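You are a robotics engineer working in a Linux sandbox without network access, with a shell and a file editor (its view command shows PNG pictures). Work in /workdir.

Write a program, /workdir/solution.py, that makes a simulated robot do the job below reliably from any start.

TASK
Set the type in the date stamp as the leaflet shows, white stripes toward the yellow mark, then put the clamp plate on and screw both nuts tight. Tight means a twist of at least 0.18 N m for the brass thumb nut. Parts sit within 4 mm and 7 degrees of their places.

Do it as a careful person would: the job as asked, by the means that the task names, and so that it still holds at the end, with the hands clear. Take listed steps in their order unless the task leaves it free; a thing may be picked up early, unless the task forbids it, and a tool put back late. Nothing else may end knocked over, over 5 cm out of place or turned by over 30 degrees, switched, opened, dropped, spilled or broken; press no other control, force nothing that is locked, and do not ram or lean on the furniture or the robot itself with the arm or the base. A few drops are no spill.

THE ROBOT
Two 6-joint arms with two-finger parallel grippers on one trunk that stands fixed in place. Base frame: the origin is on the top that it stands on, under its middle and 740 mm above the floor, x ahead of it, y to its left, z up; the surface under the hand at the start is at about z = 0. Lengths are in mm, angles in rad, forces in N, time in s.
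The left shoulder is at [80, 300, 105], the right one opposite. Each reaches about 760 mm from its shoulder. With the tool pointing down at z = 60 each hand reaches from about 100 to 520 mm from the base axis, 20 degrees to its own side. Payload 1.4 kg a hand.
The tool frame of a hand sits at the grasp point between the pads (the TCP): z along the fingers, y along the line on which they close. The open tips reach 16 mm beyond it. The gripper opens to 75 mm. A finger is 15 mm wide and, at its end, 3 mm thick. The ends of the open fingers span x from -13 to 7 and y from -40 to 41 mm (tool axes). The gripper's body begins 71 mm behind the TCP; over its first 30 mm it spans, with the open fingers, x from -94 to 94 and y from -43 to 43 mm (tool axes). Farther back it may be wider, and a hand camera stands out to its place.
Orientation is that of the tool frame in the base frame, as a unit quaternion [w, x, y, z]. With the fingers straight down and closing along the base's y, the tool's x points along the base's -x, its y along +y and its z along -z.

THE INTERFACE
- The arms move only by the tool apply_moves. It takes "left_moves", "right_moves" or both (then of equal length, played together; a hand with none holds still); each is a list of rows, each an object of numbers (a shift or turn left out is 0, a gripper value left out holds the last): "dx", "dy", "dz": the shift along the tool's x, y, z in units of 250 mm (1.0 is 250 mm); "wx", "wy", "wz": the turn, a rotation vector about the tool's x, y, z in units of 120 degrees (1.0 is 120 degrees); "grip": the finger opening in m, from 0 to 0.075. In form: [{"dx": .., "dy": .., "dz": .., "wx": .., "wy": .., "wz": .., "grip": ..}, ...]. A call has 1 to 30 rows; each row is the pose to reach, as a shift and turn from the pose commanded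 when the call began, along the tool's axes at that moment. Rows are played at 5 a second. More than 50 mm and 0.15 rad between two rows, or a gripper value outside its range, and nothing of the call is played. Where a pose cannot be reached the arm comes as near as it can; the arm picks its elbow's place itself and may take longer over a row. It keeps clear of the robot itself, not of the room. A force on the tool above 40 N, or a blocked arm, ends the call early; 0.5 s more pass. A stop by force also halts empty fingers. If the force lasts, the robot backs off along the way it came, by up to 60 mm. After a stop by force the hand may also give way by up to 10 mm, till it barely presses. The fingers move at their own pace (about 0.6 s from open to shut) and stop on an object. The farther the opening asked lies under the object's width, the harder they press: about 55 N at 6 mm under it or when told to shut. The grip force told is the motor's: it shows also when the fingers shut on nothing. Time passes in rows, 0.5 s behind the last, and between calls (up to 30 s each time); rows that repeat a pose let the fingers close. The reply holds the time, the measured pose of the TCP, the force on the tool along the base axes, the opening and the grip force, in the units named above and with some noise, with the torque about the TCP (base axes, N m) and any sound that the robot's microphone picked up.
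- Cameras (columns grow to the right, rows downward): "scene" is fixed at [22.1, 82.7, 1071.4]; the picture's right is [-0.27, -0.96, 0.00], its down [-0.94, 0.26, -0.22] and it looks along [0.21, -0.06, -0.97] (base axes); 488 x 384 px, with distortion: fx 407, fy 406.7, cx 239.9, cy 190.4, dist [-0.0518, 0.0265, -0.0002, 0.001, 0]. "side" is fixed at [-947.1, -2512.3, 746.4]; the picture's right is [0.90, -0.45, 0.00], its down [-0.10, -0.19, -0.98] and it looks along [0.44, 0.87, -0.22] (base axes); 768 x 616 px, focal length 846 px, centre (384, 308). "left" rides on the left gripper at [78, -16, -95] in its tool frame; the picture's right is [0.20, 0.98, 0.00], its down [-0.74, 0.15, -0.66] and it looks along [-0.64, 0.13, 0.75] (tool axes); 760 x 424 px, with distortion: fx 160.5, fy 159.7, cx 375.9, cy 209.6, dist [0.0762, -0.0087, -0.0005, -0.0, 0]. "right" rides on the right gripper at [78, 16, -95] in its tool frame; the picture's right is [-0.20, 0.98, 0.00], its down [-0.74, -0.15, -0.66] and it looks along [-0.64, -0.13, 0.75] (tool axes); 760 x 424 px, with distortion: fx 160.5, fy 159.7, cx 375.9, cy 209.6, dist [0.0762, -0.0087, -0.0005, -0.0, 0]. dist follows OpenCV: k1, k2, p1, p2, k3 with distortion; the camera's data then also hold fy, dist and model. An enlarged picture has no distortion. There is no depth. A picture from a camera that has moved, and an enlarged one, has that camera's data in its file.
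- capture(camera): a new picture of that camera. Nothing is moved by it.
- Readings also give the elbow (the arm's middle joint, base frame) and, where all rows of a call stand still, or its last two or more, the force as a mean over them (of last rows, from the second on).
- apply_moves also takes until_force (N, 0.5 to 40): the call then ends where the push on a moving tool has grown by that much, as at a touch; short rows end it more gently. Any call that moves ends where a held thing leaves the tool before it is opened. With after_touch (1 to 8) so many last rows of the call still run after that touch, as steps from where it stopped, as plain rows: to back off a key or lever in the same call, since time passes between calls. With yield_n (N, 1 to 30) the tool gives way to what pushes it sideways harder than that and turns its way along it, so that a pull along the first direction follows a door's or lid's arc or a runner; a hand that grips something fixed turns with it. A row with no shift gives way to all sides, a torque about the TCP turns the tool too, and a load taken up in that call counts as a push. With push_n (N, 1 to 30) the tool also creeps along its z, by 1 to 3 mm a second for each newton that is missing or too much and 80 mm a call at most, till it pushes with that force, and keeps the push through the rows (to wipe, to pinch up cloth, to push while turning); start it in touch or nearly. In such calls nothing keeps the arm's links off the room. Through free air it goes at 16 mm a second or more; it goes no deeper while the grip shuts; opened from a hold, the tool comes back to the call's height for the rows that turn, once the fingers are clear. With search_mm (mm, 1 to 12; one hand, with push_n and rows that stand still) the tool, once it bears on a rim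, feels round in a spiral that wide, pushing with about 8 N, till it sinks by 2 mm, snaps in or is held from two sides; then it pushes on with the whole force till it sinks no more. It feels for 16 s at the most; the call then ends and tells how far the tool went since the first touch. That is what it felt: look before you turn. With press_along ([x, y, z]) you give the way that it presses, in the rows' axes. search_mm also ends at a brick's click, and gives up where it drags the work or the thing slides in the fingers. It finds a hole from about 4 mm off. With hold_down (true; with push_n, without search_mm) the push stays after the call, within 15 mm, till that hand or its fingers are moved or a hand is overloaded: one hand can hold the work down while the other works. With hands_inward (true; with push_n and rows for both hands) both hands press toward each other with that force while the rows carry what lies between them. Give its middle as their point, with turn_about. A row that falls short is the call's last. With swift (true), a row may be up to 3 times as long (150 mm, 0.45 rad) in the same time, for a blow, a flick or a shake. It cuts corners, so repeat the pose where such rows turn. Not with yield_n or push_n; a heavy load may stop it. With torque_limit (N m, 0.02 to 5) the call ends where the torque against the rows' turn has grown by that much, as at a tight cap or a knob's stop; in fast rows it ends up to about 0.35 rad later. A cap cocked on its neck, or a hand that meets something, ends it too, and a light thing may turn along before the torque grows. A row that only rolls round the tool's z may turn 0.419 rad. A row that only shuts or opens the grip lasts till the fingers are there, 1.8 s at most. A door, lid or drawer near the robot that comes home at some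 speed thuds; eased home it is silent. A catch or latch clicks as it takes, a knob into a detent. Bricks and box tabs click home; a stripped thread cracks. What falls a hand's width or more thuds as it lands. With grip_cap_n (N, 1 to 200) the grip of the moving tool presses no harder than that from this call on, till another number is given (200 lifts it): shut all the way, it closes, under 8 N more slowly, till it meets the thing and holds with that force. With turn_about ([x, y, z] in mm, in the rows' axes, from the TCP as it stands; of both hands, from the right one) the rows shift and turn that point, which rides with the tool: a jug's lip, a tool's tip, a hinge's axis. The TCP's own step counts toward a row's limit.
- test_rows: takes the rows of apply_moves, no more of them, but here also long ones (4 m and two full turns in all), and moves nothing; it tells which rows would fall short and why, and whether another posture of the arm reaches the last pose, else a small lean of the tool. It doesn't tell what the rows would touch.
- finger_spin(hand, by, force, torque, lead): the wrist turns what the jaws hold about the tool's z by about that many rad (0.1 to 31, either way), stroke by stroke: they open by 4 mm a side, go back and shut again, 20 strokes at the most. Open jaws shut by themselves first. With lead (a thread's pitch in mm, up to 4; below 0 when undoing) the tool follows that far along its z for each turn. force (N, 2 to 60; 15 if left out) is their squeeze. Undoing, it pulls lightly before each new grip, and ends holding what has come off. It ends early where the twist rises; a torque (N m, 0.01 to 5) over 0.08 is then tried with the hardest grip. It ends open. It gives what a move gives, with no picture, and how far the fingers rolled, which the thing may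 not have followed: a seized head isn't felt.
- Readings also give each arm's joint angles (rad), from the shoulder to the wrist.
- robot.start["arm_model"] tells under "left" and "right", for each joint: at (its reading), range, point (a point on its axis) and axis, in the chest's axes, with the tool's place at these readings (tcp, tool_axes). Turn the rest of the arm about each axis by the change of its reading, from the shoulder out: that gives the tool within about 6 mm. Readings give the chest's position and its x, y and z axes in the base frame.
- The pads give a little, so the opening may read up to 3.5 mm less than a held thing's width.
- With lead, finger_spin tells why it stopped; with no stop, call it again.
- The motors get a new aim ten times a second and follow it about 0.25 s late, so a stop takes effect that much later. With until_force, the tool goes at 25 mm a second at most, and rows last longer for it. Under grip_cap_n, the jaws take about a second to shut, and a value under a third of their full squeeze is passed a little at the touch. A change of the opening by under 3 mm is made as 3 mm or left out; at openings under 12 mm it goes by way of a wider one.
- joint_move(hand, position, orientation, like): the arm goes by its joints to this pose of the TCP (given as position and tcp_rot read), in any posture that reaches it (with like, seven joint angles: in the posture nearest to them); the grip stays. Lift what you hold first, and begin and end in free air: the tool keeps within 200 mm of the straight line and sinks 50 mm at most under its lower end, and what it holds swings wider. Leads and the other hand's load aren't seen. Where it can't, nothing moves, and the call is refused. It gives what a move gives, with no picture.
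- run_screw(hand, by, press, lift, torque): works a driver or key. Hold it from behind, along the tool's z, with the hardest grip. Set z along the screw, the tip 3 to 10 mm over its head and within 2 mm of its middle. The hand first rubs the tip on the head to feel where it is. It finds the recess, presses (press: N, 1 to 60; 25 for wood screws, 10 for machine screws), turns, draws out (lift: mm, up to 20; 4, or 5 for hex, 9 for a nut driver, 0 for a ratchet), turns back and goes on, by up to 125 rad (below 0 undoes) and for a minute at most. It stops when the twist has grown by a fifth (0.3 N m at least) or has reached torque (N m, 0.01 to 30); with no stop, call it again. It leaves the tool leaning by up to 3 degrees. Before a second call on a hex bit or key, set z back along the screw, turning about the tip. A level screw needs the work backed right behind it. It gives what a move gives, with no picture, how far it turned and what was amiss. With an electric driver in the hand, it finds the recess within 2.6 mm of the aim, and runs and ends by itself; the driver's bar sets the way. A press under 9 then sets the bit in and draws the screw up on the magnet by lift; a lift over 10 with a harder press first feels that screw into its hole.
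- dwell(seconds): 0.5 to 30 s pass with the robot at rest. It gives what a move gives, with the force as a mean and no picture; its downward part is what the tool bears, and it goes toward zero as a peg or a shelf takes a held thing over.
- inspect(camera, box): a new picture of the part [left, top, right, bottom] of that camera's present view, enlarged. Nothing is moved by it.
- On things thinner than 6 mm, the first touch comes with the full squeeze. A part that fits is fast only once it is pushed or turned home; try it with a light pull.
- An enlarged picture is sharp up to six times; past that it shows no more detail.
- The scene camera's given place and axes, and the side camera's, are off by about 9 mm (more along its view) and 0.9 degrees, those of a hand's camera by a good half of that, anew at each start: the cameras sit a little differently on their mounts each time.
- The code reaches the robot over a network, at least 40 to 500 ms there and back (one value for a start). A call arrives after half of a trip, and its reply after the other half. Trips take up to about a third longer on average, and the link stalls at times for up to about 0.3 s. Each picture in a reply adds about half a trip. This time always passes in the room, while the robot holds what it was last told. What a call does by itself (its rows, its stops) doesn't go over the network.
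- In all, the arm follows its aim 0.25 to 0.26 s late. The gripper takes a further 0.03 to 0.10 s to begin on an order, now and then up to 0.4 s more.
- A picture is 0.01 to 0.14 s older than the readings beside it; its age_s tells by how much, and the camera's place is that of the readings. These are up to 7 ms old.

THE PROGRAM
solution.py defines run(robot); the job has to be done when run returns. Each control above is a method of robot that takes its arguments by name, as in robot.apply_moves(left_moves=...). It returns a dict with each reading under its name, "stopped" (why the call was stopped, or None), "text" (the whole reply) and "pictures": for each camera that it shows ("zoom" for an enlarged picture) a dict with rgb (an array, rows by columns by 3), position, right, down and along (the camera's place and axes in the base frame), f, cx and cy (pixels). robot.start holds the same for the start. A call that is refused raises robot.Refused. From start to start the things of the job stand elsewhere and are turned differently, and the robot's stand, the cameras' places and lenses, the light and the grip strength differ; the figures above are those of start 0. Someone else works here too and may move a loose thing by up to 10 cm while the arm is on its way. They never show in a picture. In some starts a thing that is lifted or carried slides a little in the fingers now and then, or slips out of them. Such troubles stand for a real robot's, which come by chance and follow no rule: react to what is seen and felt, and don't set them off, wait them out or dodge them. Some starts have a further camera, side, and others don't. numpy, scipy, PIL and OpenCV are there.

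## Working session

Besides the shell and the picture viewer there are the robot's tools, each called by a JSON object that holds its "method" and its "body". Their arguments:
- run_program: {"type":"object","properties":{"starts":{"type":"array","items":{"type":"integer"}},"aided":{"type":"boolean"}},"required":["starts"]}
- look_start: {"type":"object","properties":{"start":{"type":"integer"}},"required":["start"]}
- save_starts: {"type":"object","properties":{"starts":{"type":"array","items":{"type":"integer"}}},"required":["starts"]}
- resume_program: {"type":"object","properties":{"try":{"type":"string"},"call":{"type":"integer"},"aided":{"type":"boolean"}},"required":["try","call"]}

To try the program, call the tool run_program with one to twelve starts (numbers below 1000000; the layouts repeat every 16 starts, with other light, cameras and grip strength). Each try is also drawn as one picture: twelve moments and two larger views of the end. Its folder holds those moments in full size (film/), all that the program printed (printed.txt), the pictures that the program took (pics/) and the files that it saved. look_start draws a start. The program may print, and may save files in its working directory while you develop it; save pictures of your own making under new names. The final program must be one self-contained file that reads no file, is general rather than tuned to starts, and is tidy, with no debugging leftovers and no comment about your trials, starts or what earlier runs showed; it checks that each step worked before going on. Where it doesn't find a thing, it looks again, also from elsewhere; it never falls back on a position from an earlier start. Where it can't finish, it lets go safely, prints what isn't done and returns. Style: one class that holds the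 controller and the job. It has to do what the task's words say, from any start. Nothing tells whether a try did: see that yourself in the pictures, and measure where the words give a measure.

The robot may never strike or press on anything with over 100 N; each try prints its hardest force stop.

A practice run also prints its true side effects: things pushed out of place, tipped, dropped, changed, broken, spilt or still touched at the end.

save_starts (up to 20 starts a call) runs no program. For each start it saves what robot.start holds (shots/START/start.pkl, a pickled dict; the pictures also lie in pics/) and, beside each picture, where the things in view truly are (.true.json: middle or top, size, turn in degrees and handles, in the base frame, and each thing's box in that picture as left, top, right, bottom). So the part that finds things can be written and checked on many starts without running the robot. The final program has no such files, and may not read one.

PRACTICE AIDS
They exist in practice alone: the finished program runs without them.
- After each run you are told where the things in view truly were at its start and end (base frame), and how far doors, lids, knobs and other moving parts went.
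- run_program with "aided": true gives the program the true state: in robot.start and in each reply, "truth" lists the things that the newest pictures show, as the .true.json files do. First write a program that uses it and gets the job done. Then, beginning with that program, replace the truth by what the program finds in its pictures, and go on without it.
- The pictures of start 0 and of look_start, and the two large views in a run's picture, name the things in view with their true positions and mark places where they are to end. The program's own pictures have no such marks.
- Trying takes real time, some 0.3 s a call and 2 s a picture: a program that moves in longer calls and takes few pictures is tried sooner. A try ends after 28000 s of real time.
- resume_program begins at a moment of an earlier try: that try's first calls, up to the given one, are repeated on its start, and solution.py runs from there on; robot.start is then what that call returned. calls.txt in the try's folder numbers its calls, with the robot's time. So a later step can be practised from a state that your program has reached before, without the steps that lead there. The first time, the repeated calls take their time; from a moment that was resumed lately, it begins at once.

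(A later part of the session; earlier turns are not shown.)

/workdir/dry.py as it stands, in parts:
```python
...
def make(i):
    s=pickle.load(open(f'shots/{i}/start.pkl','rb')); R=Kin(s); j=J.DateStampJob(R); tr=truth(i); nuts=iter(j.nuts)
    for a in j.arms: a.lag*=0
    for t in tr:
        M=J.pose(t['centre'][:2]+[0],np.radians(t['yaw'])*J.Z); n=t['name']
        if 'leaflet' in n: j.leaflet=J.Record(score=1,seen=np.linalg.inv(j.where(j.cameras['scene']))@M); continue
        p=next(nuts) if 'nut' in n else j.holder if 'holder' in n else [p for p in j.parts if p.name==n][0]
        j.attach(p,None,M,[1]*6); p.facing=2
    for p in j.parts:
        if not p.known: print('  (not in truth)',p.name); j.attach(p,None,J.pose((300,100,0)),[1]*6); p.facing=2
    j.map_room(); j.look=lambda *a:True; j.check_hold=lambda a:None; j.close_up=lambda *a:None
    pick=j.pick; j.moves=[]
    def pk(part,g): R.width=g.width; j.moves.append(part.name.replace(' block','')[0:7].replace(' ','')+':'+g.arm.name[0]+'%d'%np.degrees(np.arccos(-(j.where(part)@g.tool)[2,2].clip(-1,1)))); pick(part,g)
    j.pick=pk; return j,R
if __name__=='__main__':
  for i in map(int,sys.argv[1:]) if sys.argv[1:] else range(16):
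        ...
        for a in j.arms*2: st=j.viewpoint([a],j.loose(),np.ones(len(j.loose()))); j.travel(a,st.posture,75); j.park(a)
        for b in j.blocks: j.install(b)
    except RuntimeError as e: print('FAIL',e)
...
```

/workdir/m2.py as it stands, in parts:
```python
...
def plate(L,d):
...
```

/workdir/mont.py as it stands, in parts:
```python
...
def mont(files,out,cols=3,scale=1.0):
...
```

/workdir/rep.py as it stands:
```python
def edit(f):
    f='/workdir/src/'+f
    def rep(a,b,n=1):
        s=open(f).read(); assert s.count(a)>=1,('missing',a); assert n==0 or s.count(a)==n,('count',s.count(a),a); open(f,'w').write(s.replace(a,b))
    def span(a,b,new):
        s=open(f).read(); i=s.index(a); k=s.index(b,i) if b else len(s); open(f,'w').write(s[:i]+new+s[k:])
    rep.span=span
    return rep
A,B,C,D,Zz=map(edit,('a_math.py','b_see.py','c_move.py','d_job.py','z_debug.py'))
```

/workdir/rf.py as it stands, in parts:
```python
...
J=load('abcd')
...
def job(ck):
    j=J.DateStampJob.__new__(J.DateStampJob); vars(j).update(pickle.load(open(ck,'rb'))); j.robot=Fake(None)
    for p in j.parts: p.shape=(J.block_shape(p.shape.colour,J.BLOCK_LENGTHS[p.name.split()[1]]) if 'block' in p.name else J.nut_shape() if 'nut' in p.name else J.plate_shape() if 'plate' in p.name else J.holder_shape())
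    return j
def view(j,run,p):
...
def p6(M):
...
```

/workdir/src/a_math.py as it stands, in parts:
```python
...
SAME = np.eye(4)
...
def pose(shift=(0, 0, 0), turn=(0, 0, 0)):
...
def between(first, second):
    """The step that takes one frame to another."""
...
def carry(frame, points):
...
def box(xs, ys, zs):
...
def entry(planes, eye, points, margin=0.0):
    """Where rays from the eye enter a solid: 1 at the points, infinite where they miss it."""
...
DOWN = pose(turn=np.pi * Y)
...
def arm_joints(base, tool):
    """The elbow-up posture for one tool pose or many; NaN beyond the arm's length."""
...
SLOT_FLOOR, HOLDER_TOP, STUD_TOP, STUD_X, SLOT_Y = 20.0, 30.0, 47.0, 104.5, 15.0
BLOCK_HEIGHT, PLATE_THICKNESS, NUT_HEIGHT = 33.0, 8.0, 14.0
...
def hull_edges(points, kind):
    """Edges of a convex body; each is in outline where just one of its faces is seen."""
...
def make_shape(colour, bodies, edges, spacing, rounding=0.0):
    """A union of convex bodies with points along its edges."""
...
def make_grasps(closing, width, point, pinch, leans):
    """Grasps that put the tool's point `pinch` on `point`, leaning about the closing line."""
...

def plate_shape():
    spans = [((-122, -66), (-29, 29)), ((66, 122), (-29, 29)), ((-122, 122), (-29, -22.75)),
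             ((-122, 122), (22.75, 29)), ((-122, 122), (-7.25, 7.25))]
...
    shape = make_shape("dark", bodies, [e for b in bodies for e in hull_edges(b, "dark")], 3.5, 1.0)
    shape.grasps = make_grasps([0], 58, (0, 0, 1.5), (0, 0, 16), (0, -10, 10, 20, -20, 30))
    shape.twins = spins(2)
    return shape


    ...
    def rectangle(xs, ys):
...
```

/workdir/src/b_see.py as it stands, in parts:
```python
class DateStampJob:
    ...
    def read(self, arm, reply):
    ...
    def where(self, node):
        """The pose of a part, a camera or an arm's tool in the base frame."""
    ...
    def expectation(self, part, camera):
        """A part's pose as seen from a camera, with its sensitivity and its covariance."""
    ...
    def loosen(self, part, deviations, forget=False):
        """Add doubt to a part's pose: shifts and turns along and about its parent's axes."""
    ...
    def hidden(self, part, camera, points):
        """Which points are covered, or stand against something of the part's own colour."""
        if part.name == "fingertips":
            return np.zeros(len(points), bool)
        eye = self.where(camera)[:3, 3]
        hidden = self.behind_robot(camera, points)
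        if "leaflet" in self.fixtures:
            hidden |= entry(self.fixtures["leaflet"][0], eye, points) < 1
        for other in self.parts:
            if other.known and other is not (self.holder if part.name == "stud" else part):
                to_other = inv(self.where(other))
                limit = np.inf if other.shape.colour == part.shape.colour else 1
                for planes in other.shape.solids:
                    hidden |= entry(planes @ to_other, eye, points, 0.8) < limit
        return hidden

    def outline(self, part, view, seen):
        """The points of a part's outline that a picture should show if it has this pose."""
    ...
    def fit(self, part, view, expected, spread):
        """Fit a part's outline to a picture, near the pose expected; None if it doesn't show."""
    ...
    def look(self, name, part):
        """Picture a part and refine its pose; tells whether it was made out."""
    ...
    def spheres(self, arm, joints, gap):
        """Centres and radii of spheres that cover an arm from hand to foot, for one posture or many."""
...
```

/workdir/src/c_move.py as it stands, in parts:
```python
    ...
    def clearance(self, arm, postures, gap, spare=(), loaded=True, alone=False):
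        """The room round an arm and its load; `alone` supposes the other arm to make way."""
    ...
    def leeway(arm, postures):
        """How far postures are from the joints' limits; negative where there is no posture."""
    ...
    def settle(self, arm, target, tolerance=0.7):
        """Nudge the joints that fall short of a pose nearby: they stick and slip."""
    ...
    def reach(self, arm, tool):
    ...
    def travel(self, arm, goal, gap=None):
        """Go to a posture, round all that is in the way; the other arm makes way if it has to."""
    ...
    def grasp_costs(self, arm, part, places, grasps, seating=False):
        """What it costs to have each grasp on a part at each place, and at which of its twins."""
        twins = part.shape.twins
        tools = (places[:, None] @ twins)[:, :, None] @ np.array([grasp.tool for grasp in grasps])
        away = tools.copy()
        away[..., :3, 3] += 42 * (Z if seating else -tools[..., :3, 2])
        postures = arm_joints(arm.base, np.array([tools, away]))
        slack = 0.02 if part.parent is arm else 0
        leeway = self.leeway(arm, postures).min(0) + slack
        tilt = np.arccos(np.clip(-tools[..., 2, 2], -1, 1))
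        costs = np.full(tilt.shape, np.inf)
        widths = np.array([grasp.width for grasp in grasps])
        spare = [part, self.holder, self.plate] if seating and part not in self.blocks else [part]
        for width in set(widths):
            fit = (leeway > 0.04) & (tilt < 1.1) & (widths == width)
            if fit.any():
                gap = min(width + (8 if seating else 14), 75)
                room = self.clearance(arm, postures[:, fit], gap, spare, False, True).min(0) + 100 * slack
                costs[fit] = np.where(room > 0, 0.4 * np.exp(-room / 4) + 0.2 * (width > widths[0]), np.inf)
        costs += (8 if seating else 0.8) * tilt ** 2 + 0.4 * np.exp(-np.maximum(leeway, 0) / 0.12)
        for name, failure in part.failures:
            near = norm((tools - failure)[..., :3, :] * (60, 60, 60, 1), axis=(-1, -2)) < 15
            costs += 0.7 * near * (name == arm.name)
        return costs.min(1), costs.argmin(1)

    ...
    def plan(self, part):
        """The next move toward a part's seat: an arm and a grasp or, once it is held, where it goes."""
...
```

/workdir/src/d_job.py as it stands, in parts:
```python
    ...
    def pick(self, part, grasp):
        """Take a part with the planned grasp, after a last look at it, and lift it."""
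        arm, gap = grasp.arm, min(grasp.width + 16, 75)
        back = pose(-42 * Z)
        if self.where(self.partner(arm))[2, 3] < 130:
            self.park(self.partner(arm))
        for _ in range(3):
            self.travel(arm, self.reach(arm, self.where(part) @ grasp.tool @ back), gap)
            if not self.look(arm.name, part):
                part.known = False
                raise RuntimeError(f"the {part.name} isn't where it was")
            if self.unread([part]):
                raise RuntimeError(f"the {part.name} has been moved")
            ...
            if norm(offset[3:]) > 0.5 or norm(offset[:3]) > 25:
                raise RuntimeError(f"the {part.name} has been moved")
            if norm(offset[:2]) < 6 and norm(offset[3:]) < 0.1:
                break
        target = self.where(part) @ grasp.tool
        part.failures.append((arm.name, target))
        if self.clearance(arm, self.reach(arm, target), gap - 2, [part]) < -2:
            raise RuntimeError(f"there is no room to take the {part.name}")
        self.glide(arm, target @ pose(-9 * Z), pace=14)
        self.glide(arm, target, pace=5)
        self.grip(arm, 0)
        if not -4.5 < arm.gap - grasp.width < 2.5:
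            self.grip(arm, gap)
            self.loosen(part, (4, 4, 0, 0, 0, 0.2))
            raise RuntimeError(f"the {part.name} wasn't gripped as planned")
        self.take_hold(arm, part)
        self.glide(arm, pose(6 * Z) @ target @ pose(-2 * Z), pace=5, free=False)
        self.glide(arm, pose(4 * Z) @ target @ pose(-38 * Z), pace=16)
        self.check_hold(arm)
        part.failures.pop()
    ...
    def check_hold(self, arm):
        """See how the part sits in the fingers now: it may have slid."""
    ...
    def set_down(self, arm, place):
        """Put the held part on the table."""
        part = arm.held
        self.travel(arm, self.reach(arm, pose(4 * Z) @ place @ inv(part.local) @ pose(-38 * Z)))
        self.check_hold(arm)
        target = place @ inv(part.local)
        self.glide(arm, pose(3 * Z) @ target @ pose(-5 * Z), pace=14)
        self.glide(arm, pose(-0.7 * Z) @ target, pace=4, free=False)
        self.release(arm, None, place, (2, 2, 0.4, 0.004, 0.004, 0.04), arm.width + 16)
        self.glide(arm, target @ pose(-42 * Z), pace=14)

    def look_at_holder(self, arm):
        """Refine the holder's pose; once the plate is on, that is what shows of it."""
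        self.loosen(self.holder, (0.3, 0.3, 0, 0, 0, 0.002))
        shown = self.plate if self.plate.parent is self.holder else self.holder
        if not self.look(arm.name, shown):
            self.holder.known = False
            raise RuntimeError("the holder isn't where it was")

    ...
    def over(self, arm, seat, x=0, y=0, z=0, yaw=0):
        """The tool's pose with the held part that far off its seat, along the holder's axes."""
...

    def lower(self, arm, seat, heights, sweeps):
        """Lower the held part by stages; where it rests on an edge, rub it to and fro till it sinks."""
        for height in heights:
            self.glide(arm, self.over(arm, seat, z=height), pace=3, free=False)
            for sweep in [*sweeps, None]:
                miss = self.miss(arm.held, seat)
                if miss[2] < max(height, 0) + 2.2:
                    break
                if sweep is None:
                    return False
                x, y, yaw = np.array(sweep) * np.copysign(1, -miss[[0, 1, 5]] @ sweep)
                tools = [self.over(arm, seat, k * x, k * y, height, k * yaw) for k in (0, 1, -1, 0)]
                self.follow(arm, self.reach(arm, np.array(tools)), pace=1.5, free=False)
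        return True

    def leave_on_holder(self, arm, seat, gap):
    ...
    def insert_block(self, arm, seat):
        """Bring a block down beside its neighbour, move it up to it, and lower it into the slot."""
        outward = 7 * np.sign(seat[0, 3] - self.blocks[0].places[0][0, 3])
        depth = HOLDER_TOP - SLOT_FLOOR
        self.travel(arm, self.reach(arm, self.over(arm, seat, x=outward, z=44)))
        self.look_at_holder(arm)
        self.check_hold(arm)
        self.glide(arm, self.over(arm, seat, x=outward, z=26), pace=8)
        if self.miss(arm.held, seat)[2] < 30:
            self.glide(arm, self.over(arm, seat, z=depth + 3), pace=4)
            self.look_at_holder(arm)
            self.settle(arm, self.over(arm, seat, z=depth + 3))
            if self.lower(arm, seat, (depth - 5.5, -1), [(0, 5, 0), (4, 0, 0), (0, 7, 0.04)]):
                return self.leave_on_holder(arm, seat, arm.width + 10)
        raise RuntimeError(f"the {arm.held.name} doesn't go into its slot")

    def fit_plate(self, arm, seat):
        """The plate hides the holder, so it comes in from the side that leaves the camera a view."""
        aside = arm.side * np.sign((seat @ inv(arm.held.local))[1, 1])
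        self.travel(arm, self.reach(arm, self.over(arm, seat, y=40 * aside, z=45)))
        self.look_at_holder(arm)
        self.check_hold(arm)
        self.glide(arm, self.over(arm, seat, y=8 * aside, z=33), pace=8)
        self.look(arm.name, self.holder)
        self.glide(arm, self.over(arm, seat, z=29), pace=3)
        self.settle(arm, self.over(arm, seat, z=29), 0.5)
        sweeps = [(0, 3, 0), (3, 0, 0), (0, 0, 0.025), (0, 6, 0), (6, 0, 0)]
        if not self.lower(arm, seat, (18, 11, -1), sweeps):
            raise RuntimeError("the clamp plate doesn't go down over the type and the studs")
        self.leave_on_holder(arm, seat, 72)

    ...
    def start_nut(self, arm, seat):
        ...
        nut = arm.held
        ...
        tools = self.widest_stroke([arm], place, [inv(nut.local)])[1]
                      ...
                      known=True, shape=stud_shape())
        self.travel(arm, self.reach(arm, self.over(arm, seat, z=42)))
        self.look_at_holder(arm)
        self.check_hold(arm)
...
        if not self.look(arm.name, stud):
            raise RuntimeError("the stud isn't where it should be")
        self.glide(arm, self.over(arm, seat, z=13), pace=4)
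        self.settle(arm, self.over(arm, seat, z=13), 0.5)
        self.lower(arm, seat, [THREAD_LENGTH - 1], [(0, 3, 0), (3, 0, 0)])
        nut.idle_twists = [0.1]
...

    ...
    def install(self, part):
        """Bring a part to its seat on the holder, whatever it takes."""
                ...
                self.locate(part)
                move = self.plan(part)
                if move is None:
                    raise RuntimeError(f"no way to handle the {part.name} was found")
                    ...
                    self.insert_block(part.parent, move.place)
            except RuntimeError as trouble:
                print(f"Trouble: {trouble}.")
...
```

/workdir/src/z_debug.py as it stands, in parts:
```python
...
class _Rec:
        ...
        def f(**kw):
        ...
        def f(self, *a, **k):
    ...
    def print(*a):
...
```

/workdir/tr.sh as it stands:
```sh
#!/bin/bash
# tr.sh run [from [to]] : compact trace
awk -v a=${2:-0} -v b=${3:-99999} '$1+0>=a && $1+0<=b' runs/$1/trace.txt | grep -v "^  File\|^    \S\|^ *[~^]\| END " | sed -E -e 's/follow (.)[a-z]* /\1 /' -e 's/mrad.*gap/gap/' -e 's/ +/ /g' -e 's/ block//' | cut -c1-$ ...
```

```bash
cd /workdir && grep "REPLY" runs/025_start0/trace.txt | cut -c1-400; W=130 ./tr.sh 025_start0 195 | grep -v "INSTALL.*\(red\|blue\)\| grip right\|look right nut" | tail -22; python3 pv.py 025_start0 6 23 25 26 28 29 -s0.7
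```

```text
  98 p18   771.8   REPLY apply_moves ['stopped in row 11 (right hand): the torque grew by the amount asked; the commanded pose is now the measured one']
 213 p40  1025.2   REPLY apply_moves ['stopped in row 7 (right hand): the torque grew by the amount asked; the commanded pose is now the measured one']
 197 p38 982.0 r [333. -98.2 59.5] err [ 0.7 0.2 -0.1] gap 24.6 F [5.6, 2.9, 3.1] M 0.1
 198 p38 984.0 r [332.3 -97.9 59.3] err [-0. 0.6 -0.2] gap 24.6 F [4.0, 2.0, 2.9] M 0.08
 198 p38 984.0 TURN False 35 twist 0.08 [0.04, 0.1, 0.08] z 39.5
 201 p38 993.9 r [331.7 -97.9 58.7] err [-0.6 0.6 -1.2] gap 37.5 F [2.1, 2.7, 0.3] M -0.03
 202 p39 993.9 fit nut 2 right sup 0.87 share 1.00 surp 0.1 [ 0.2 0.2 -0.1 0. -0. -0.1]
 204 p39 999.5 r [332.6 -97.5 59.3] err [0.2 1.2 0.1] gap 24.4 F [-3.3, -2.4, -0.8] M 0.04
 205 p39 1003.1 r [333.7 -99.2 58.6] err [ 1.3 -0.5 -0.3] gap 24.1 F [5.7, 3.4, 1.0] M 0.09
 206 p39 1005.1 r [332. -98. 58.1] err [-0.4 0.6 -0.7] gap 24.1 F [6.2, 2.7, 1.4] M 0.08
 206 p39 1005.1 TURN False 35 twist 0.08 [0.04, 0.09, 0.08] z 38.8
 209 p39 1015.8 r [332.8 -98.1 58.9] err [ 0.4 0.6 -0.4] gap 38.1 F [0.8, 1.5, 0.1] M -0.05
 210 p40 1015.8 fit nut 2 right sup 0.80 share 1.00 surp 0.1 [ 0.2 -0.3 -0. -0. -0. 0. ]
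 212 p40 1022.3 r [332.7 -98.5 59.1] err [0.5 0.1 0.6] gap 24.1 F [-5.2, -3.0, -0.5] M 0.12
 213 p40 1025.2 REPLY apply_moves ['stopped in row 7 (right hand): the torque grew by the amount asked; the commanded pose is now 
 213 p40 1025.2 r [332.7 -98. 58.9] err [0.5 0.7 0.6] gap 24.1 F [-1.3, -1.2, 0.6] M -0.07
 214 p40 1026.6 r [332.2 -98.9 59. ] err [-0. -0.2 0.6] gap 24.1 F [-1.1, 1.8, 0.1] M 0.49
 214 p40 1026.6 TURN True 35 twist 0.49 [0.09, 0.08, 0.12] z 38.2
 217 p40 1030.1 r [332.6 -99.6 95. ] err [-0.6 -0.9 0.2] gap 38.1 F [-0.5, -0.7, -2.5] M -0.02
 218 p41 1030.1 fit clamp plate right sup 1.00 share 0.33 surp 0.3 [-0.8 0.8 -0.2 0.1 0. -0.2]
 218 p41 1030.1 look right clamp plate True [ 0. -0.1 29.9 0. -0. 179.7] facing 0
 219 p42 1030.1 fit nut 2 right sup 0.81 share 1.00 surp 0.1 [-0.1 -0.3 -0.1 0. -0. 0.1]
 219 p42 1030.1 > recover left
 219 p42 1030.1 > recover right
42 42
```

View /workdir/v/m.png

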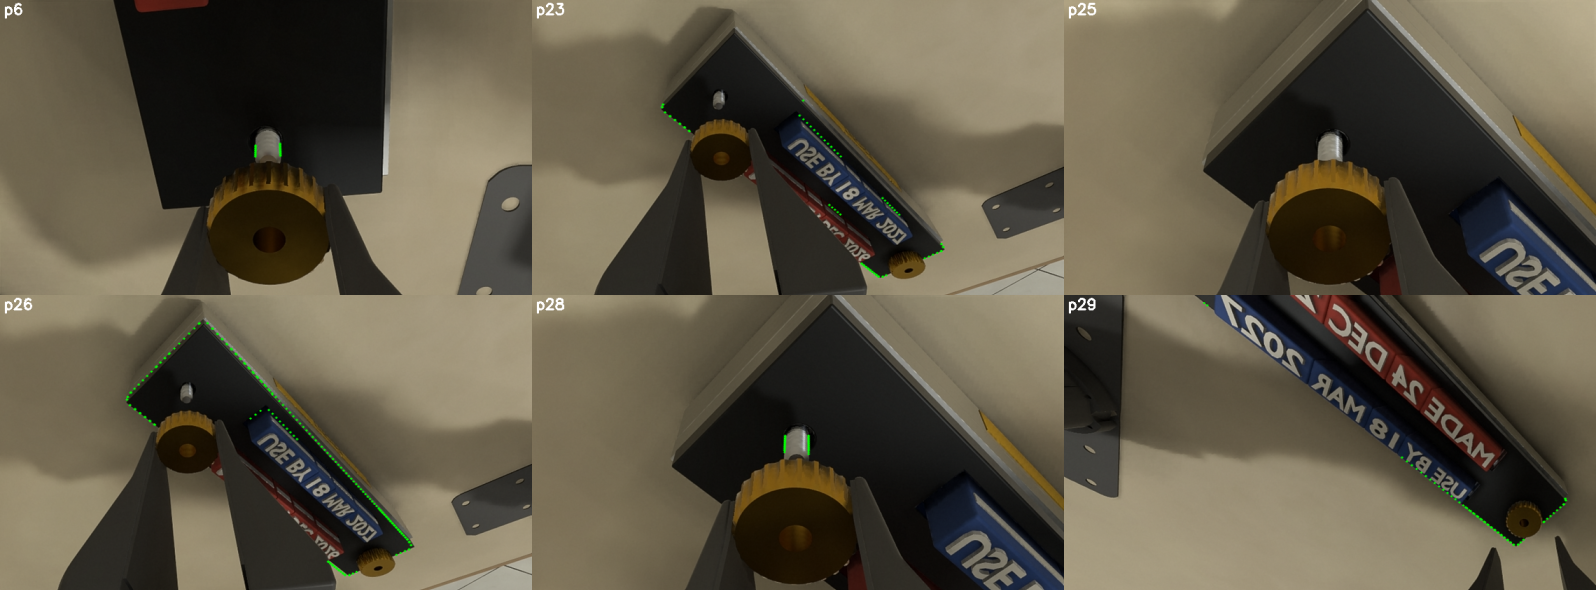

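```bash
cd /workdir && python3 - <<'E'
from rep import *
A.span("def plate_shape():","    shape.grasps = make_grasps([0], 58",'''def plate_shape(seated=False):
    """A frame with two windows; once it is seated, the type fills them and only its rim shows."""
    spans = [((-122, -66), (-29, 29)), ((66, 122), (-29, 29)), ((-122, 122), (-29, -22.75)),
             ((-122, 122), (22.75, 29)), ((-122, 122), (-7.25, 7.25))]
    bodies = [box(*np.array([xs, ys, (0, PLATE_THICKNESS)]) + (1, -1)) for xs, ys in spans]
    outlines = [np.vstack(bodies)] if seated else bodies
    shape = make_shape("dark", bodies, [e for b in outlines for e in hull_edges(b, "dark")], 3, 1.0)
''')
B('''                for planes in other.shape.solids:
                    hidden |= entry(planes @ to_other, eye, points, 0.8) < limit''','''                margin = -2 if other is self.holder and part is self.plate else 0.8
                for planes in other.shape.solids:
                    hidden |= entry(planes @ to_other, eye, points, margin) < limit''')
D('''        self.leave_on_holder(arm, seat, 72)''','''        self.plate.shape = plate_shape(seated=True)
        self.leave_on_holder(arm, seat, 72)''')
D('''        self.travel(arm, self.reach(arm, self.over(arm, seat, z=42)))
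        self.look_at_holder(arm)
        self.check_hold(arm)
        self.glide(arm, self.over(arm, seat, z=26), pace=6)
        if not self.look(arm.name, stud):
            raise RuntimeError("the stud isn't where it should be")
        self.glide(arm, self.over(arm, seat, z=13), pace=4)
''','''        self.travel(arm, self.reach(arm, self.over(arm, seat, z=42)))
        self.look_at_holder(arm)
        self.check_hold(arm)
        if not self.look(arm.name, stud):
            raise RuntimeError("the stud isn't where it should be")
        self.glide(arm, self.over(arm, seat, z=30), pace=6)
        self.look(arm.name, stud)
        self.glide(arm, self.over(arm, seat, z=13), pace=4)
''')
Zz("plate_shape() if 'plate' in p.name","plate_shape(p.parent is job.holder) if 'plate' in p.name")
E
sed -i "s/J.plate_shape() if 'plate'/J.plate_shape(p.parent is j.holder) if 'plate'/" rf.py
cat > t1.py <<'E'
from rf import *
np.set_printoptions(precision=2,suppress=True)
print(glob.glob('runs/025_start0/ck*'))
for ck,ps in (('runs/025_start0/ck_536.pkl',(4,7,9,19,23,26,29,41)),):
  for p in ps:
    j=job(ck); v=view(j,'025_start0',p)
    j.loosen(j.plate,(1,1,1,.01,.01,.01)); seen,_,sp=j.expectation(j.plate,v.camera); f=j.fit(j.plate,v,seen,sp)
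    print(p,'%.2f %.2f %s'%(f.support,f.share,J.between(seen,f.seen)[:3]))
E
python3 t1.py
python3 - <<'E'
s=open('/workdir/dry.py').read()
s=s.replace("j.look=lambda *a:True;","j.look=lambda *a:True; j.settle=lambda *a:None;")
s=s.replace("    pick=j.pick; j.moves=[]","""    tn=j.turn_nut; gl=j.glide
    def turn(arm,nut,tools,press): tn(arm,nut,tools,press); j.moves.append('%s%d/%d'%(arm.name[0],len(tools),np.degrees(np.arccos(-tools[0][2,2].clip(-1,1))))); nut.local[2,3]=38 if nut.parent is j.holder else nut.local[2,3]; j.pull=nut.parent is not j.holder; R.width=26; return True
    def glide(arm,t,*a,**k):
        if getattr(j,'pull',0): j.pull=0; return
        gl(arm,t,*a,**k)
    j.turn_nut=turn; j.glide=glide
    pick=j.pick; j.moves=[]""")
s=s.replace("for b in j.blocks: j.install(b)","for b in j.parts[1:]: j.install(b)")
open('/workdir/dry.py','w').write(s)
E
(python3 dry.py 0 1 2 3 4 5 6 7 > d1.txt 2>&1 &  python3 dry.py 8 9 10 11 12 13 14 15 > d2.txt 2>&1; wait); cat d1.txt d2.txt | uniq -c | cut -c5-330
```

```text
['runs/025_start0/ck_432.pkl', 'runs/025_start0/ck_536.pkl']
4 0.95 0.47 [ 0.42  0.04 -0.8 ]
7 0.96 0.72 [-0.23  0.22 -1.37]
9 0.98 0.50 [ 1.08  0.13 -0.38]
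19 0.80 0.74 [-0.23  2.49  2.03]
23 0.71 0.65 [ 0.89 -0.19 -0.06]
26 0.71 0.65 [ 1.14 -0.11  0.12]
29 0.80 0.32 [-0.64  2.59 -0.91]
41 0.95 0.50 [-0.16  1.64 -0.15]
  1 0 sim 363 cpu 8 16 redday:r0 redmon:l0 redyea:r0 redyea:r0 redwor:l0 blueda:r0 bluemo:r0 blueye:l0 bluewo:r0 clampp:r0 nut1:r0 r27/0 r36/0 nut2:r0 r27/0 r35/0
  1 1 sim 346 cpu 6 16 redday:r0 redmon:l0 redyea:r0 redwor:r12 blueda:l0 bluemo:r0 blueye:r0 bluewo:r0 bluewo:r0 clampp:l0 nut1:l0 l14/0 r26/11 nut2:r0 r27/0 r35/0
  1 2 sim 335 cpu 7 16 redday:l0 redmon:l0 redyea:l0 redwor:l0 blueda:l42 blueda:l0 bluemo:l0 blueye:l11 bluewo:l0 clampp:l0 nut1:l0 l27/0 l35/0 nut2:l0 l27/0 l35/0
  8 Trouble: no way is free for the right arm.
  9 Trouble: no way to handle the blue year block was found.
  1 FAIL the blue year block isn't in its place
  1 3 sim 234 cpu 111 10 redday:l0 redmon:r24 redmon:l0 redyea:l24 redyea:l0 redwor:r42 redwor:l0 blueda:l0 bluemo:r12 bluemo:l0
  1 Trouble: there is no room to take the red year block.
  1 4 sim 357 cpu 4 18 redday:l0 redmon:l12 redyea:l0 redyea:l11 redwor:l24 redwor:l0 blueda:l0 bluemo:r0 bluemo:l0 blueye:l0 bluewo:l11 clampp:l0 nut1:l0 l27/0 l36/0 nut2:l0 l27/0 l35/0
  9 Trouble: there is no room to turn a nut.
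  1 FAIL the nut 2 isn't in its place
  1 5 sim 318 cpu 4 15 redday:r0 redmon:l0 redyea:r11 redwor:l0 redwor:l0 blueda:l11 bluemo:r0 blueye:r24 blueye:r0 bluewo:r0 clampp:r0 nut1:r0 r14/0 r26/11 nut2:r0
  1 Trouble: no way is free for the left arm.
  1 6 sim 351 cpu 15 16 redday:l0 redmon:l0 redyea:l34 redyea:l0 redwor:l0 blueda:l0 bluemo:l0 blueye:l0 bluewo:l0 clampp:l0 nut1:l0 l27/0 l35/0 nut2:r0 r27/0 l35/0
  9 Trouble: a pose is out of the left arm's reach.
  1 FAIL the red month block isn't in its place
  1 7 sim 64 cpu 1 2 redday:r0 redmon:l12
  1 8 sim 402 cpu 11 19 redday:r0 redday:l0 redmon:l0 redyea:l0 redyea:l0 redwor:l0 blueda:l11 bluemo:l0 blueye:l24 blueye:l0 bluewo:l0 bluewo:l0 clampp:l0 nut1:l0 l27/0 l36/0 nut2:l0 l16/0 l16/0
  1 9 sim 359 cpu 9 18 redday:l12 redmon:l24 redmon:l0 redyea:r0 redyea:l0 redwor:l0 blueda:l0 bluemo:l0 blueye:l42 blueye:l0 bluewo:l0 clampp:l0 nut1:l0 l27/0 l35/0 nut2:l0 l15/0 l15/0
  1 10 sim 330 cpu 6 16 redday:l0 redmon:l0 redyea:l0 redwor:l11 blueda:l24 blueda:l0 bluemo:l0 blueye:l11 bluewo:l0 clampp:l0 nut1:l0 l27/0 l36/0 nut2:l0 l27/0 l37/0
  1 11 sim 382 cpu 11 18 redday:r42 redday:l0 redmon:l0 redyea:r11 redyea:l0 redwor:l0 blueda:l0 bluemo:l0 blueye:l0 bluewo:r0 bluewo:l0 clampp:l0 nut1:l0 l27/0 l35/0 nut2:l0 l27/0 l35/0
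  9 Trouble: a pose is out of the left arm's reach.
  1 FAIL the clamp plate isn't in its place
  1 12 sim 209 cpu 4 9 redday:r0 redmon:r0 redyea:r0 redwor:r0 blueda:l0 bluemo:l0 blueye:l0 bluewo:r0 clampp:l0
  9 Trouble: no way to handle the clamp plate was found.
  1 FAIL the clamp plate isn't in its place
  1 13 sim 198 cpu 4 8 redday:l0 redmon:l11 redyea:l0 redwor:l0 blueda:l0 bluemo:l0 blueye:l0 bluewo:l0
  1 14 sim 381 cpu 15 17 redday:l0 redmon:l0 redyea:l0 redwor:l12 blueda:l42 blueda:l0 bluemo:r11 bluemo:l0 blueye:l0 bluewo:l0 clampp:l0 nut1:l24 l27/24 l35/0 nut2:l0 l27/0 l36/0
  1 15 sim 339 cpu 6 16 redday:l0 redmon:l0 redyea:l0 redwor:l0 blueda:l0 bluemo:l0 blueye:l42 blueye:l0 bluewo:l11 clampp:l0 nut1:l0 l27/0 l36/0 nut2:l0 l27/0 l35/0
```

```bash
cd /workdir && cat > t2.py <<'E'
from dry import *
np.set_printoptions(precision=2,suppress=True,linewidth=200)
from rf import p6
for i in (3,7,12,13):
    j,R=make(i); print('layout',i,'leaflet',p6(j.where(j.cameras['scene'])@j.leaflet.seen)[[0,1,5]])
    for p in j.parts: print('  ',p.name,p6(j.where(p))[[0,1,5]],[round(np.linalg.norm((j.where(p)-a.base)[:2,3])) for a in j.arms])
    p=j.plate
    for a in j.arms:
        print(a.name,'pick',j.grasp_costs(a,p,j.where(p)[None],p.shape.grasps)[0],'seat',j.grasp_costs(a,p,j.where(j.holder)@np.array(p.places),p.shape.grasps,True)[0])
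E
python3 t2.py
cat > t1.py <<'E'
from rf import *
from mont import mont
np.set_printoptions(precision=2,suppress=True)
ims=[]
for p in (19,23,29,41):
    j=job('runs/025_start0/ck_536.pkl'); v=view(j,'025_start0',p)
    j.loosen(j.plate,(1,1,1,.01,.01,.01)); seen,_,sp=j.expectation(j.plate,v.camera); f=j.fit(j.plate,v,seen,sp)
    im=np.clip(v.rgb[...,::-1]*1.5,0,255).astype(np.uint8).copy()
    for q in f.outline.pixel: cv2.circle(im,(int(q[0]*16),int(q[1]*16)),14,(0,255,0),-1,cv2.LINE_AA,4)
    ims.append(im)
mont(ims,'v/m.png',2,1)
E
python3 t1.py
```

```text
layout 3 leaflet [ 374. -349. -179.]
   holder [297. 127.  99.] [293, 488]
   red day block [ 127.   75. -154.] [235, 381]
   red month block [ 505.  -55. -148.] [569, 508]
   red year block [486.  -5. 143.] [524, 518]
   red word block [ 583.  -64. -137.] [637, 574]
   blue day block [331. -36. 157.] [432, 378]
   blue month block [ 33.  81. 108.] [221, 382]
   blue year block [676.  32. 144.] [672, 700]
   blue word block [468. 103.  99.] [453, 573]
   clamp plate [ 345. -118.  175.] [506, 338]
   nut 1 [ 524. -174.  -98.] [663, 481]
   nut 2 [  -7. -152.  -97.] [457, 162]
left pick [[inf inf inf inf 0.5 inf]] seat [[0.02 0.25 0.32 1.23 0.98 2.41]]
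right pick [[0.29 0.35 0.44  inf 0.48  inf]] seat [[inf inf inf inf  1. inf]]
layout 7 leaflet [ 382. -342. -177.]
   holder [ 383.  -32. -178.] [463, 420]
   red day block [ 194. -153.  -83.] [472, 199]
   red month block [497. 130. 163.] [469, 613]
   red year block [91. 24. 91.] [278, 325]
   red word block [ 651. -168.  151.] [754, 606]
   blue day block [317. 137.  40.] [304, 507]
   blue month block [ -11. -107. -124.] [413, 206]
   blue year block [634.  89. -45.] [612, 693]
   blue word block [ 304. -192. -168.] [549, 267]
   clamp plate [ 414. -128. -179.] [555, 394]
   nut 1 [722. -10. -40.] [731, 723]
   nut 2 [206. -30. 167.] [361, 307]
left pick [[inf inf inf inf inf inf]] seat [[ inf 0.39  inf  inf 0.99  inf]]
right pick [[0.32 0.35  inf  inf 0.48  inf]] seat [[0.26 0.28  inf  inf 0.98  inf]]
layout 12 leaflet [529.  50. -90.]
   holder [ 116. -144.  172.] [448, 166]
   red day block [ 168. -221.  119.] [532, 134]
   red month block [135. 120. 163.] [195, 427]
   red year block [ 235. -321.  -62.] [645, 176]
   red word block [150.  -6. 123.] [319, 307]
   blue day block [ 316.  261. -150.] [259, 617]
   blue month block [203. 108.  71.] [239, 432]
   blue year block [228. 457. -54.] [230, 775]
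   blue word block [ 345. -209. -148.] [583, 299]
   clamp plate [281.  87.  82.] [307, 446]
   nut 1 [ 390.  326. -111.] [331, 708]
   nut 2 [ 284. -128.   15.] [483, 282]
left pick [[0.28 0.35 0.39  inf 0.48  inf]] seat [[0.15 0.39 0.72  inf 1.06  inf]]
right pick [[ inf 0.36  inf  inf 0.48  inf]] seat [[0.04 0.28 0.29 1.02 1.02 2.25]]
layout 13 leaflet [ 480.  -56. -135.]
   holder [ 258.  166. -135.] [239, 506]
   red day block [448. 143.  43.] [419, 589]
   red month block [ 198.  364. -168.] [152, 678]
   red year block [141.  59. 164.] [254, 368]
   red word block [451. 472. -43.] [427, 865]
   blue day block [348. 366. 101.] [295, 726]
   blue month block [ 287.  -17. -113.] [390, 363]
   blue year block [392. 292. 133.] [332, 679]
   blue word block [ 162. -107.   89.] [420, 218]
   clamp plate [ 301.   94. -133.] [317, 462]
   nut 1 [430. 196. -24.] [384, 619]
   nut 2 [36. 88. 59.] [213, 389]
left pick [[inf inf inf inf inf inf]] seat [[0.02 0.26 0.26 0.99 0.99 2.21]]
right pick [[inf inf inf inf inf inf]] seat [[ inf  inf  inf  inf 1.01  inf]]
```

View /workdir/v/m.png

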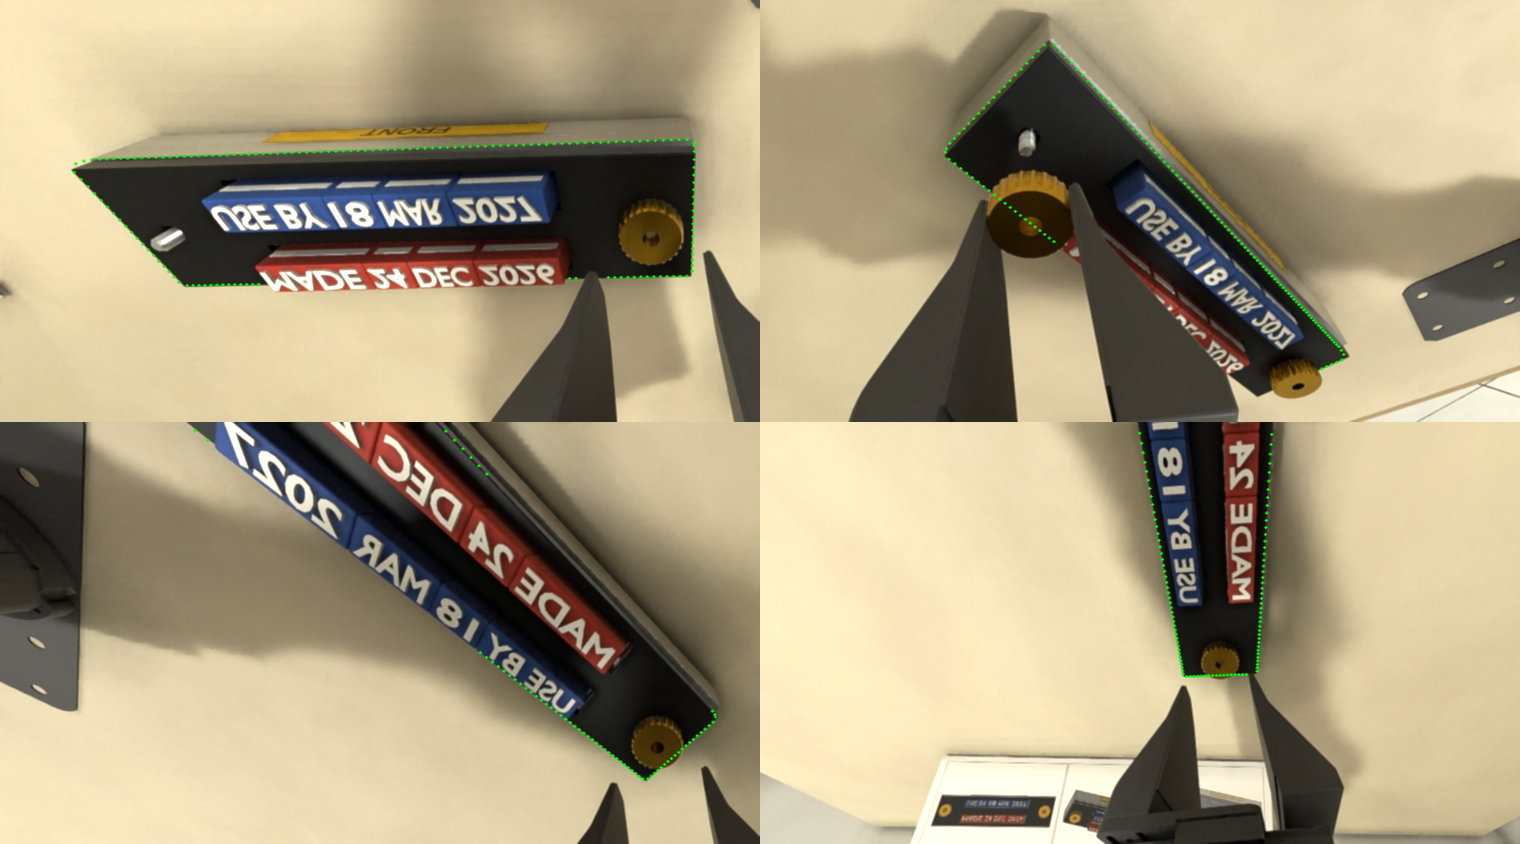

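```bash
cd /workdir && python3 - <<'E'
from rep import *
A('''    outlines = [np.vstack(bodies)] if seated else bodies
    shape = make_shape("dark", bodies, [e for b in outlines for e in hull_edges(b, "dark")], 3, 1.0)
''','''    edges = [edge for body in bodies for edge in hull_edges(body, "dark")]
    if seated:
        edges = upper_edges(np.vstack(bodies), "dark")
        edges += flat_edges(rectangle((-121, 121), (-28, 28), PLATE_THICKNESS - 1), "crease")
    shape = make_shape("dark", bodies, edges, 3, 1.0)
''')
A("def flat_edges(",'''def upper_edges(points, kind):
    """The same without the edges of the underside."""
    return [edge for edge in hull_edges(points, kind) if max(edge[0][2], edge[1][2]) > points[:, 2].min()]


def flat_edges(''')
A('''    edges = [edge for edge in hull_edges(wheel, "brass") if max(edge[0][2], edge[1][2]) > 4]
''','''    edges = upper_edges(wheel, "brass")
''')
A('''    def rectangle(xs, ys):
        return box(xs, ys, [HOLDER_TOP])[[0, 1, 3, 2]]
    edges = flat_edges(rectangle((-122, 122), (-31, 31)), "rim")''','''    edges = flat_edges(rectangle((-122, 122), (-31, 31), HOLDER_TOP), "rim")''')
A('''rectangle((-66, 66), (y - 9.8, y + 9.8))''','''rectangle((-66, 66), (y - 9.8, y + 9.8), HOLDER_TOP)''')
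A("def ring(radius",'''def rectangle(xs, ys, z):
    return box(xs, ys, [z])[[0, 1, 3, 2]]


def ring(radius''')
E
cat > t1.py <<'E'
from rf import *
np.set_printoptions(precision=2,suppress=True)
for ck,ps in (('runs/025_start0/ck_536.pkl',(4,7,9,19,23,26,29,41)),):
  for p in ps:
    j=job(ck); v=view(j,'025_start0',p)
    j.loosen(j.plate,(1,1,1,.01,.01,.01)); seen,_,sp=j.expectation(j.plate,v.camera); f=j.fit(j.plate,v,seen,sp)
    print(p,'%.2f %.2f %s'%(f.support,f.share,J.between(seen,f.seen)[:3]))
E
python3 t1.py
cat >> dry.py <<'E'
def why(j,a,tool,gap,spare=()):
    q=J.arm_joints(a.base,tool); lw=j.leeway(a,q)
    if lw<-0.5: return 'unreachable'
    c,r=j.spheres(a,q,gap); c,r=c[:-2],r[:-2]; out=[]
    obs=dict(j.fixtures)
    for p in j.parts:
        if p not in spare:
            for k,s in enumerate(p.shape.solids): obs[p.name+str(k)]=(s@np.linalg.inv(j.where(p)),2)
    obs['floor']=(np.array([[0,0,1,0.]]),0)
    for n,(pl,m) in obs.items():
        d=(np.c_[c,np.ones(len(c))]@pl.T).max(1)-m-r
        if d.min()<3: out.append('%s %.1f (sphere %d)'%(n,d.min(),d.argmin()))
    return 'leeway %.2f'%lw,out
E
python3 - <<'E'
s=open('/workdir/dry.py').read(); i=s.index("if __name__"); k=s.index("def why")
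open('/workdir/dry.py','w').write(s[:i]+s[k:]+s[i:k])
E
cat > t2.py <<'E'
from dry import *
j,R=make(13); p=j.plate
for a in j.arms:
  for g in p.shape.grasps[:3]:
    for t in p.shape.twins: print(a.name,why(j,a,j.where(p)@t@g.tool,72,[p]))
E
python3 t2.py
```

```text
4 0.95 0.47 [ 0.42  0.04 -0.8 ]
7 0.92 0.70 [ 1.76  0.2  -1.11]
9 0.98 0.50 [ 1.08  0.13 -0.38]
19 1.00 0.67 [-0.06 -0.19 -0.08]
23 0.66 0.53 [ 1.17  0.57 -0.28]
26 0.64 0.53 [ 1.45  0.61 -0.12]
29 0.76 0.50 [-0.31  1.62 -0.22]
41 0.95 0.50 [-0.16  1.64 -0.15]
left ('leeway 0.58', ['holder0 -0.3 (sphere 8)', 'floor 1.5 (sphere 0)'])
left ('leeway 0.62', ['holder0 -1.2 (sphere 27)', 'floor 1.5 (sphere 17)'])
left ('leeway 0.48', ['holder0 -0.5 (sphere 8)', 'floor 0.9 (sphere 0)'])
left ('leeway 0.57', ['holder0 -0.5 (sphere 26)', 'floor 0.9 (sphere 0)'])
left ('leeway 0.62', ['holder0 -0.1 (sphere 8)', 'floor 0.7 (sphere 1)'])
left ('leeway 0.60', ['holder0 -1.4 (sphere 27)', 'floor 0.7 (sphere 18)'])
right unreachable
right ('leeway 0.08', ['holder0 -1.2 (sphere 27)', 'floor 1.5 (sphere 0)'])
right unreachable
right ('leeway 0.48', ['holder0 -0.5 (sphere 26)', 'floor 0.9 (sphere 0)'])
right unreachable
right unreachable
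```

```bash
cd /workdir && python3 - <<'E'
from rep import *
C('''                gap = min(width + (8 if seating else 14), 75)
                room = self.clearance(arm, postures[:, fit], gap, spare, False, True).min(0) + 100 * slack
                costs[fit] = np.where(room > 0, 0.4 * np.exp(-room / 4) + 0.2 * (width > widths[0]), np.inf)
''','''                room = self.clearance(arm, postures[:, fit], width + 8, spare, False, True).min(0) + 100 * slack
                costs[fit] = np.where(room > 0, 0.6 * np.exp(-room / 5) + 0.2 * (width > widths[0]), np.inf)
        if seating and part in self.nuts:
            costs += 0.4 * np.maximum(7 - np.isfinite(costs).sum(1, keepdims=True), 0)
''')
D('''        arm, gap = grasp.arm, min(grasp.width + 16, 75)
        back = pose(-42 * Z)
''','''        arm, back = grasp.arm, pose(-42 * Z)
        goal = self.reach(arm, self.where(part) @ grasp.tool)
        gaps = grasp.width + np.array([16, 12, 8])
        rooms = [self.clearance(arm, goal, gap, [part], alone=True) for gap in gaps]
        gap = gaps[np.argmax(np.minimum(rooms, min(max(rooms), 1) - 1e-3))]
''')
D('''        self.glide(arm, target @ pose(-9 * Z), pace=14)
''','''        self.glide(arm, target @ pose(-9 * Z), pace=14)
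        if gap < gaps[0]:
            self.settle(arm, target @ pose(-9 * Z), 1.2)
''') if 0 else None
D('''        self.glide(arm, target @ pose(-9 * Z), pace=14)
''','''        if gap < gaps[0]:
            self.glide(arm, target @ pose(-26 * Z), pace=8)
            self.settle(arm, target @ pose(-26 * Z), 1.2)
        self.glide(arm, target @ pose(-9 * Z), pace=14)
''')
D("(2, 2, 0.4, 0.004, 0.004, 0.04), arm.width + 16)","(2, 2, 0.4, 0.004, 0.004, 0.04), arm.width + 13)")
D("    def lower(self",'''    def hover(self, arm, seat, offsets):
        """Bring the held part to the first of these offsets from its seat that the arm can take."""
        for offset in [*offsets, (0, 0, 42)]:
            posture = arm_joints(arm.base, self.over(arm, seat, *offset))
            if self.leeway(arm, posture) > 0.015 and self.clearance(arm, posture, arm.gap, alone=True) > -2:
                self.travel(arm, posture)
                self.look_at_holder(arm)
                self.check_hold(arm)
                return offset
        raise RuntimeError(f"there is no room to bring the {arm.held.name} over its place")

    def lower(self''')
D('''        self.travel(arm, self.reach(arm, self.over(arm, seat, x=outward, z=44)))
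        self.look_at_holder(arm)
        self.check_hold(arm)
''','''        self.hover(arm, seat, [(outward, 0, 44), (outward, 0, 38)])
''')
D('''        self.travel(arm, self.reach(arm, self.over(arm, seat, y=40 * aside, z=45)))
        self.look_at_holder(arm)
        self.check_hold(arm)
        self.glide(arm, self.over(arm, seat, y=8 * aside, z=33), pace=8)
''','''        aside = self.hover(arm, seat, [(0, y * aside, 44) for y in (40, -50, 25, -35)])[1]
        self.glide(arm, self.over(arm, seat, y=aside / 5, z=33), pace=8)
''')
D('''        self.travel(arm, self.reach(arm, self.over(arm, seat, z=42)))
        self.look_at_holder(arm)
        self.check_hold(arm)
        if not self.look(arm.name, stud):''','''        self.hover(arm, seat, [])
        if not self.look(arm.name, stud):''')
D("    def look_at_holder(self",'''    def drag(self, part):
        """Where no grasp is to be had, press the shut fingertips on a part and draw it to a better place."""
        place = self.where(part)
        shifts = np.array([pose(shift) for shift in np.vstack([ring(45, 0, 16), ring(80, 0, 16)])])
        costs = np.min([self.grasp_costs(arm, part, shifts @ place, part.shape.grasps)[0].min(1)
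                        for arm in self.arms], 0)
        for way in (shifts, (shifts + SAME) / 2):
            points = carry(way @ place, part.shape.point[::4])
            costs[self.room(points, np.zeros(points.shape[1]), [part]) < 2] = np.inf
        top = carry(place, [part.shape.centre])[0] * (1, 1, 2)
        ways = itertools.product(np.radians([0, 25, 40, 48, 54, 60]), self.arms, (0, 1.6, -1.6), (0, 0.3, -0.3))
        for lean, arm, roll, veer in ways:
            outward = np.arctan2(*(top - arm.base[:3, 3])[1::-1])
            tool = pose(top, (outward + veer) * Z) @ pose(turn=-lean * Y) @ DOWN @ pose(-17 * Z, roll * Z)
            for k in np.argsort(costs)[:min(np.isfinite(costs).sum(), 3)]:
                tools = np.array([pose(30 * Z) @ tool, tool, shifts[k] @ tool, pose(30 * Z) @ shifts[k] @ tool])
                postures = arm_joints(arm.base, tools)
                if (self.leeway(arm, postures).min() > 0.05
                        and self.clearance(arm, postures, 0, [part], alone=True).min() > 2):
                    self.travel(arm, postures[0], 0)
                    if not self.look(arm.name, part):
                        part.known = False
                        raise RuntimeError(f"the {part.name} isn't where it was")
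                    pressed = pose((self.where(part) - place)[:3, 3] - 5 * Z) @ tool
                    self.glide(arm, pose(9 * Z) @ pressed, pace=6)
                    self.settle(arm, pose(9 * Z) @ pressed, 1.2)
                    self.glide(arm, pressed, pace=3, free=False)
                    self.glide(arm, shifts[k] @ pressed, pace=5, free=False)
                    self.glide(arm, pose(35 * Z) @ shifts[k] @ pressed, pace=10, free=False)
                    part.known = False
                    return
        raise RuntimeError(f"no way to handle the {part.name} was found")

    def look_at_holder(self''')
D.span('''                move = self.plan(part)
                if move is None:''','''            except RuntimeError as trouble:''','''                move, arm = self.plan(part), part.parent
                if move is None:
                    self.drag(part)
                elif arm not in self.arms:
                    self.pick(part, move)
                elif not move.seated:
                    self.set_down(arm, move.place)
                else:
                    part.failures.append((arm.name, self.over(arm, move.place)))
                    (self.insert_block if part in self.blocks else
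                     self.fit_plate if part is self.plate else self.start_nut)(arm, move.place)
''')
s=open('/workdir/dry.py').read()
s=s.replace("    pick=j.pick; j.moves=[]","""    dr=j.drag
    def drag(p):
        tips=[]; g=j.glide
        def gl2(a,t,*x,**k): tips.append((a,t)); g(a,t,*x,**k)
        j.glide=gl2
        try: dr(p)
        finally: j.glide=g
        d=(tips[-1][1]-tips[0][1])[:3,3]*(1,1,0); p.local=J.pose(d)@p.local; p.known=True; j.moves.append('DRAG:%s%d %s'%(tips[0][0].name[0],np.degrees(np.arccos(-tips[0][1][2,2])),d.round()))
    j.drag=drag
    pick=j.pick; j.moves=[]""")
open('/workdir/dry.py','w').write(s)
E
cat > dryall.sh <<'E'
(python3 dry.py 0 1 2 3 4 5 6 7 > d1.txt 2>&1 &  python3 dry.py 8 9 10 11 12 13 14 15 > d2.txt 2>&1; wait); cat d1.txt d2.txt | uniq -c | cut -c5-330
E
python3 dry.py 3 5 7 12 13 | uniq -c
```

```text
      9 Trouble: no way is free for the right arm.
      1 FAIL the nut 1 isn't in its place
      1 3 sim 339 cpu 22 21 redday:l0 redmon:r24 redmon:l0 redyea:l24 redyea:l0 redwor:r42 redwor:l0 blueda:l0 bluemo:r12 bluemo:l0 DRAG:l40 [-57.  57.   0.] blueye:l42 blueye:l0 bluewo:l12 clampp:r20 nut1:r0 nut1:r0 nut1:r0 nut1:r0 nut1:r0 nut1:r0
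      1 5 sim 369 cpu 4 17 redday:r0 redmon:l0 redyea:r11 redwor:l0 redwor:l0 blueda:l11 bluemo:r0 blueye:r24 blueye:r0 bluewo:r0 clampp:r0 nut1:l0 l27/0 l36/0 nut2:r0 r14/0 r26/11
      9 Trouble: no way is free for the right arm.
      1 FAIL the red word block isn't in its place
      1 7 sim 131 cpu 48 13 redday:r0 redmon:l12 redyea:r0 redyea:r11 redwor:r42 redwor:r42 redwor:r42 redwor:r42 redwor:r42 redwor:r42 redwor:r42 redwor:r42 redwor:r42
      1 Trouble: a pose is out of the left arm's reach.
      1 12 sim 330 cpu 4 15 redday:r0 redmon:r0 redyea:r0 redwor:r0 blueda:l0 bluemo:l0 blueye:l0 bluewo:r0 clampp:l0 nut1:l0 l10/0 r34/11 nut2:r0 r27/0 r36/0
      1 Trouble: no way is free for the left arm.
      1 13 sim 339 cpu 9 15 redday:l0 redmon:l11 redyea:l0 redwor:l0 blueda:l0 bluemo:l0 blueye:l0 bluewo:l0 clampp:l0 nut1:l0 l27/0 l35/0 nut2:l0 l27/0 l35/0
```

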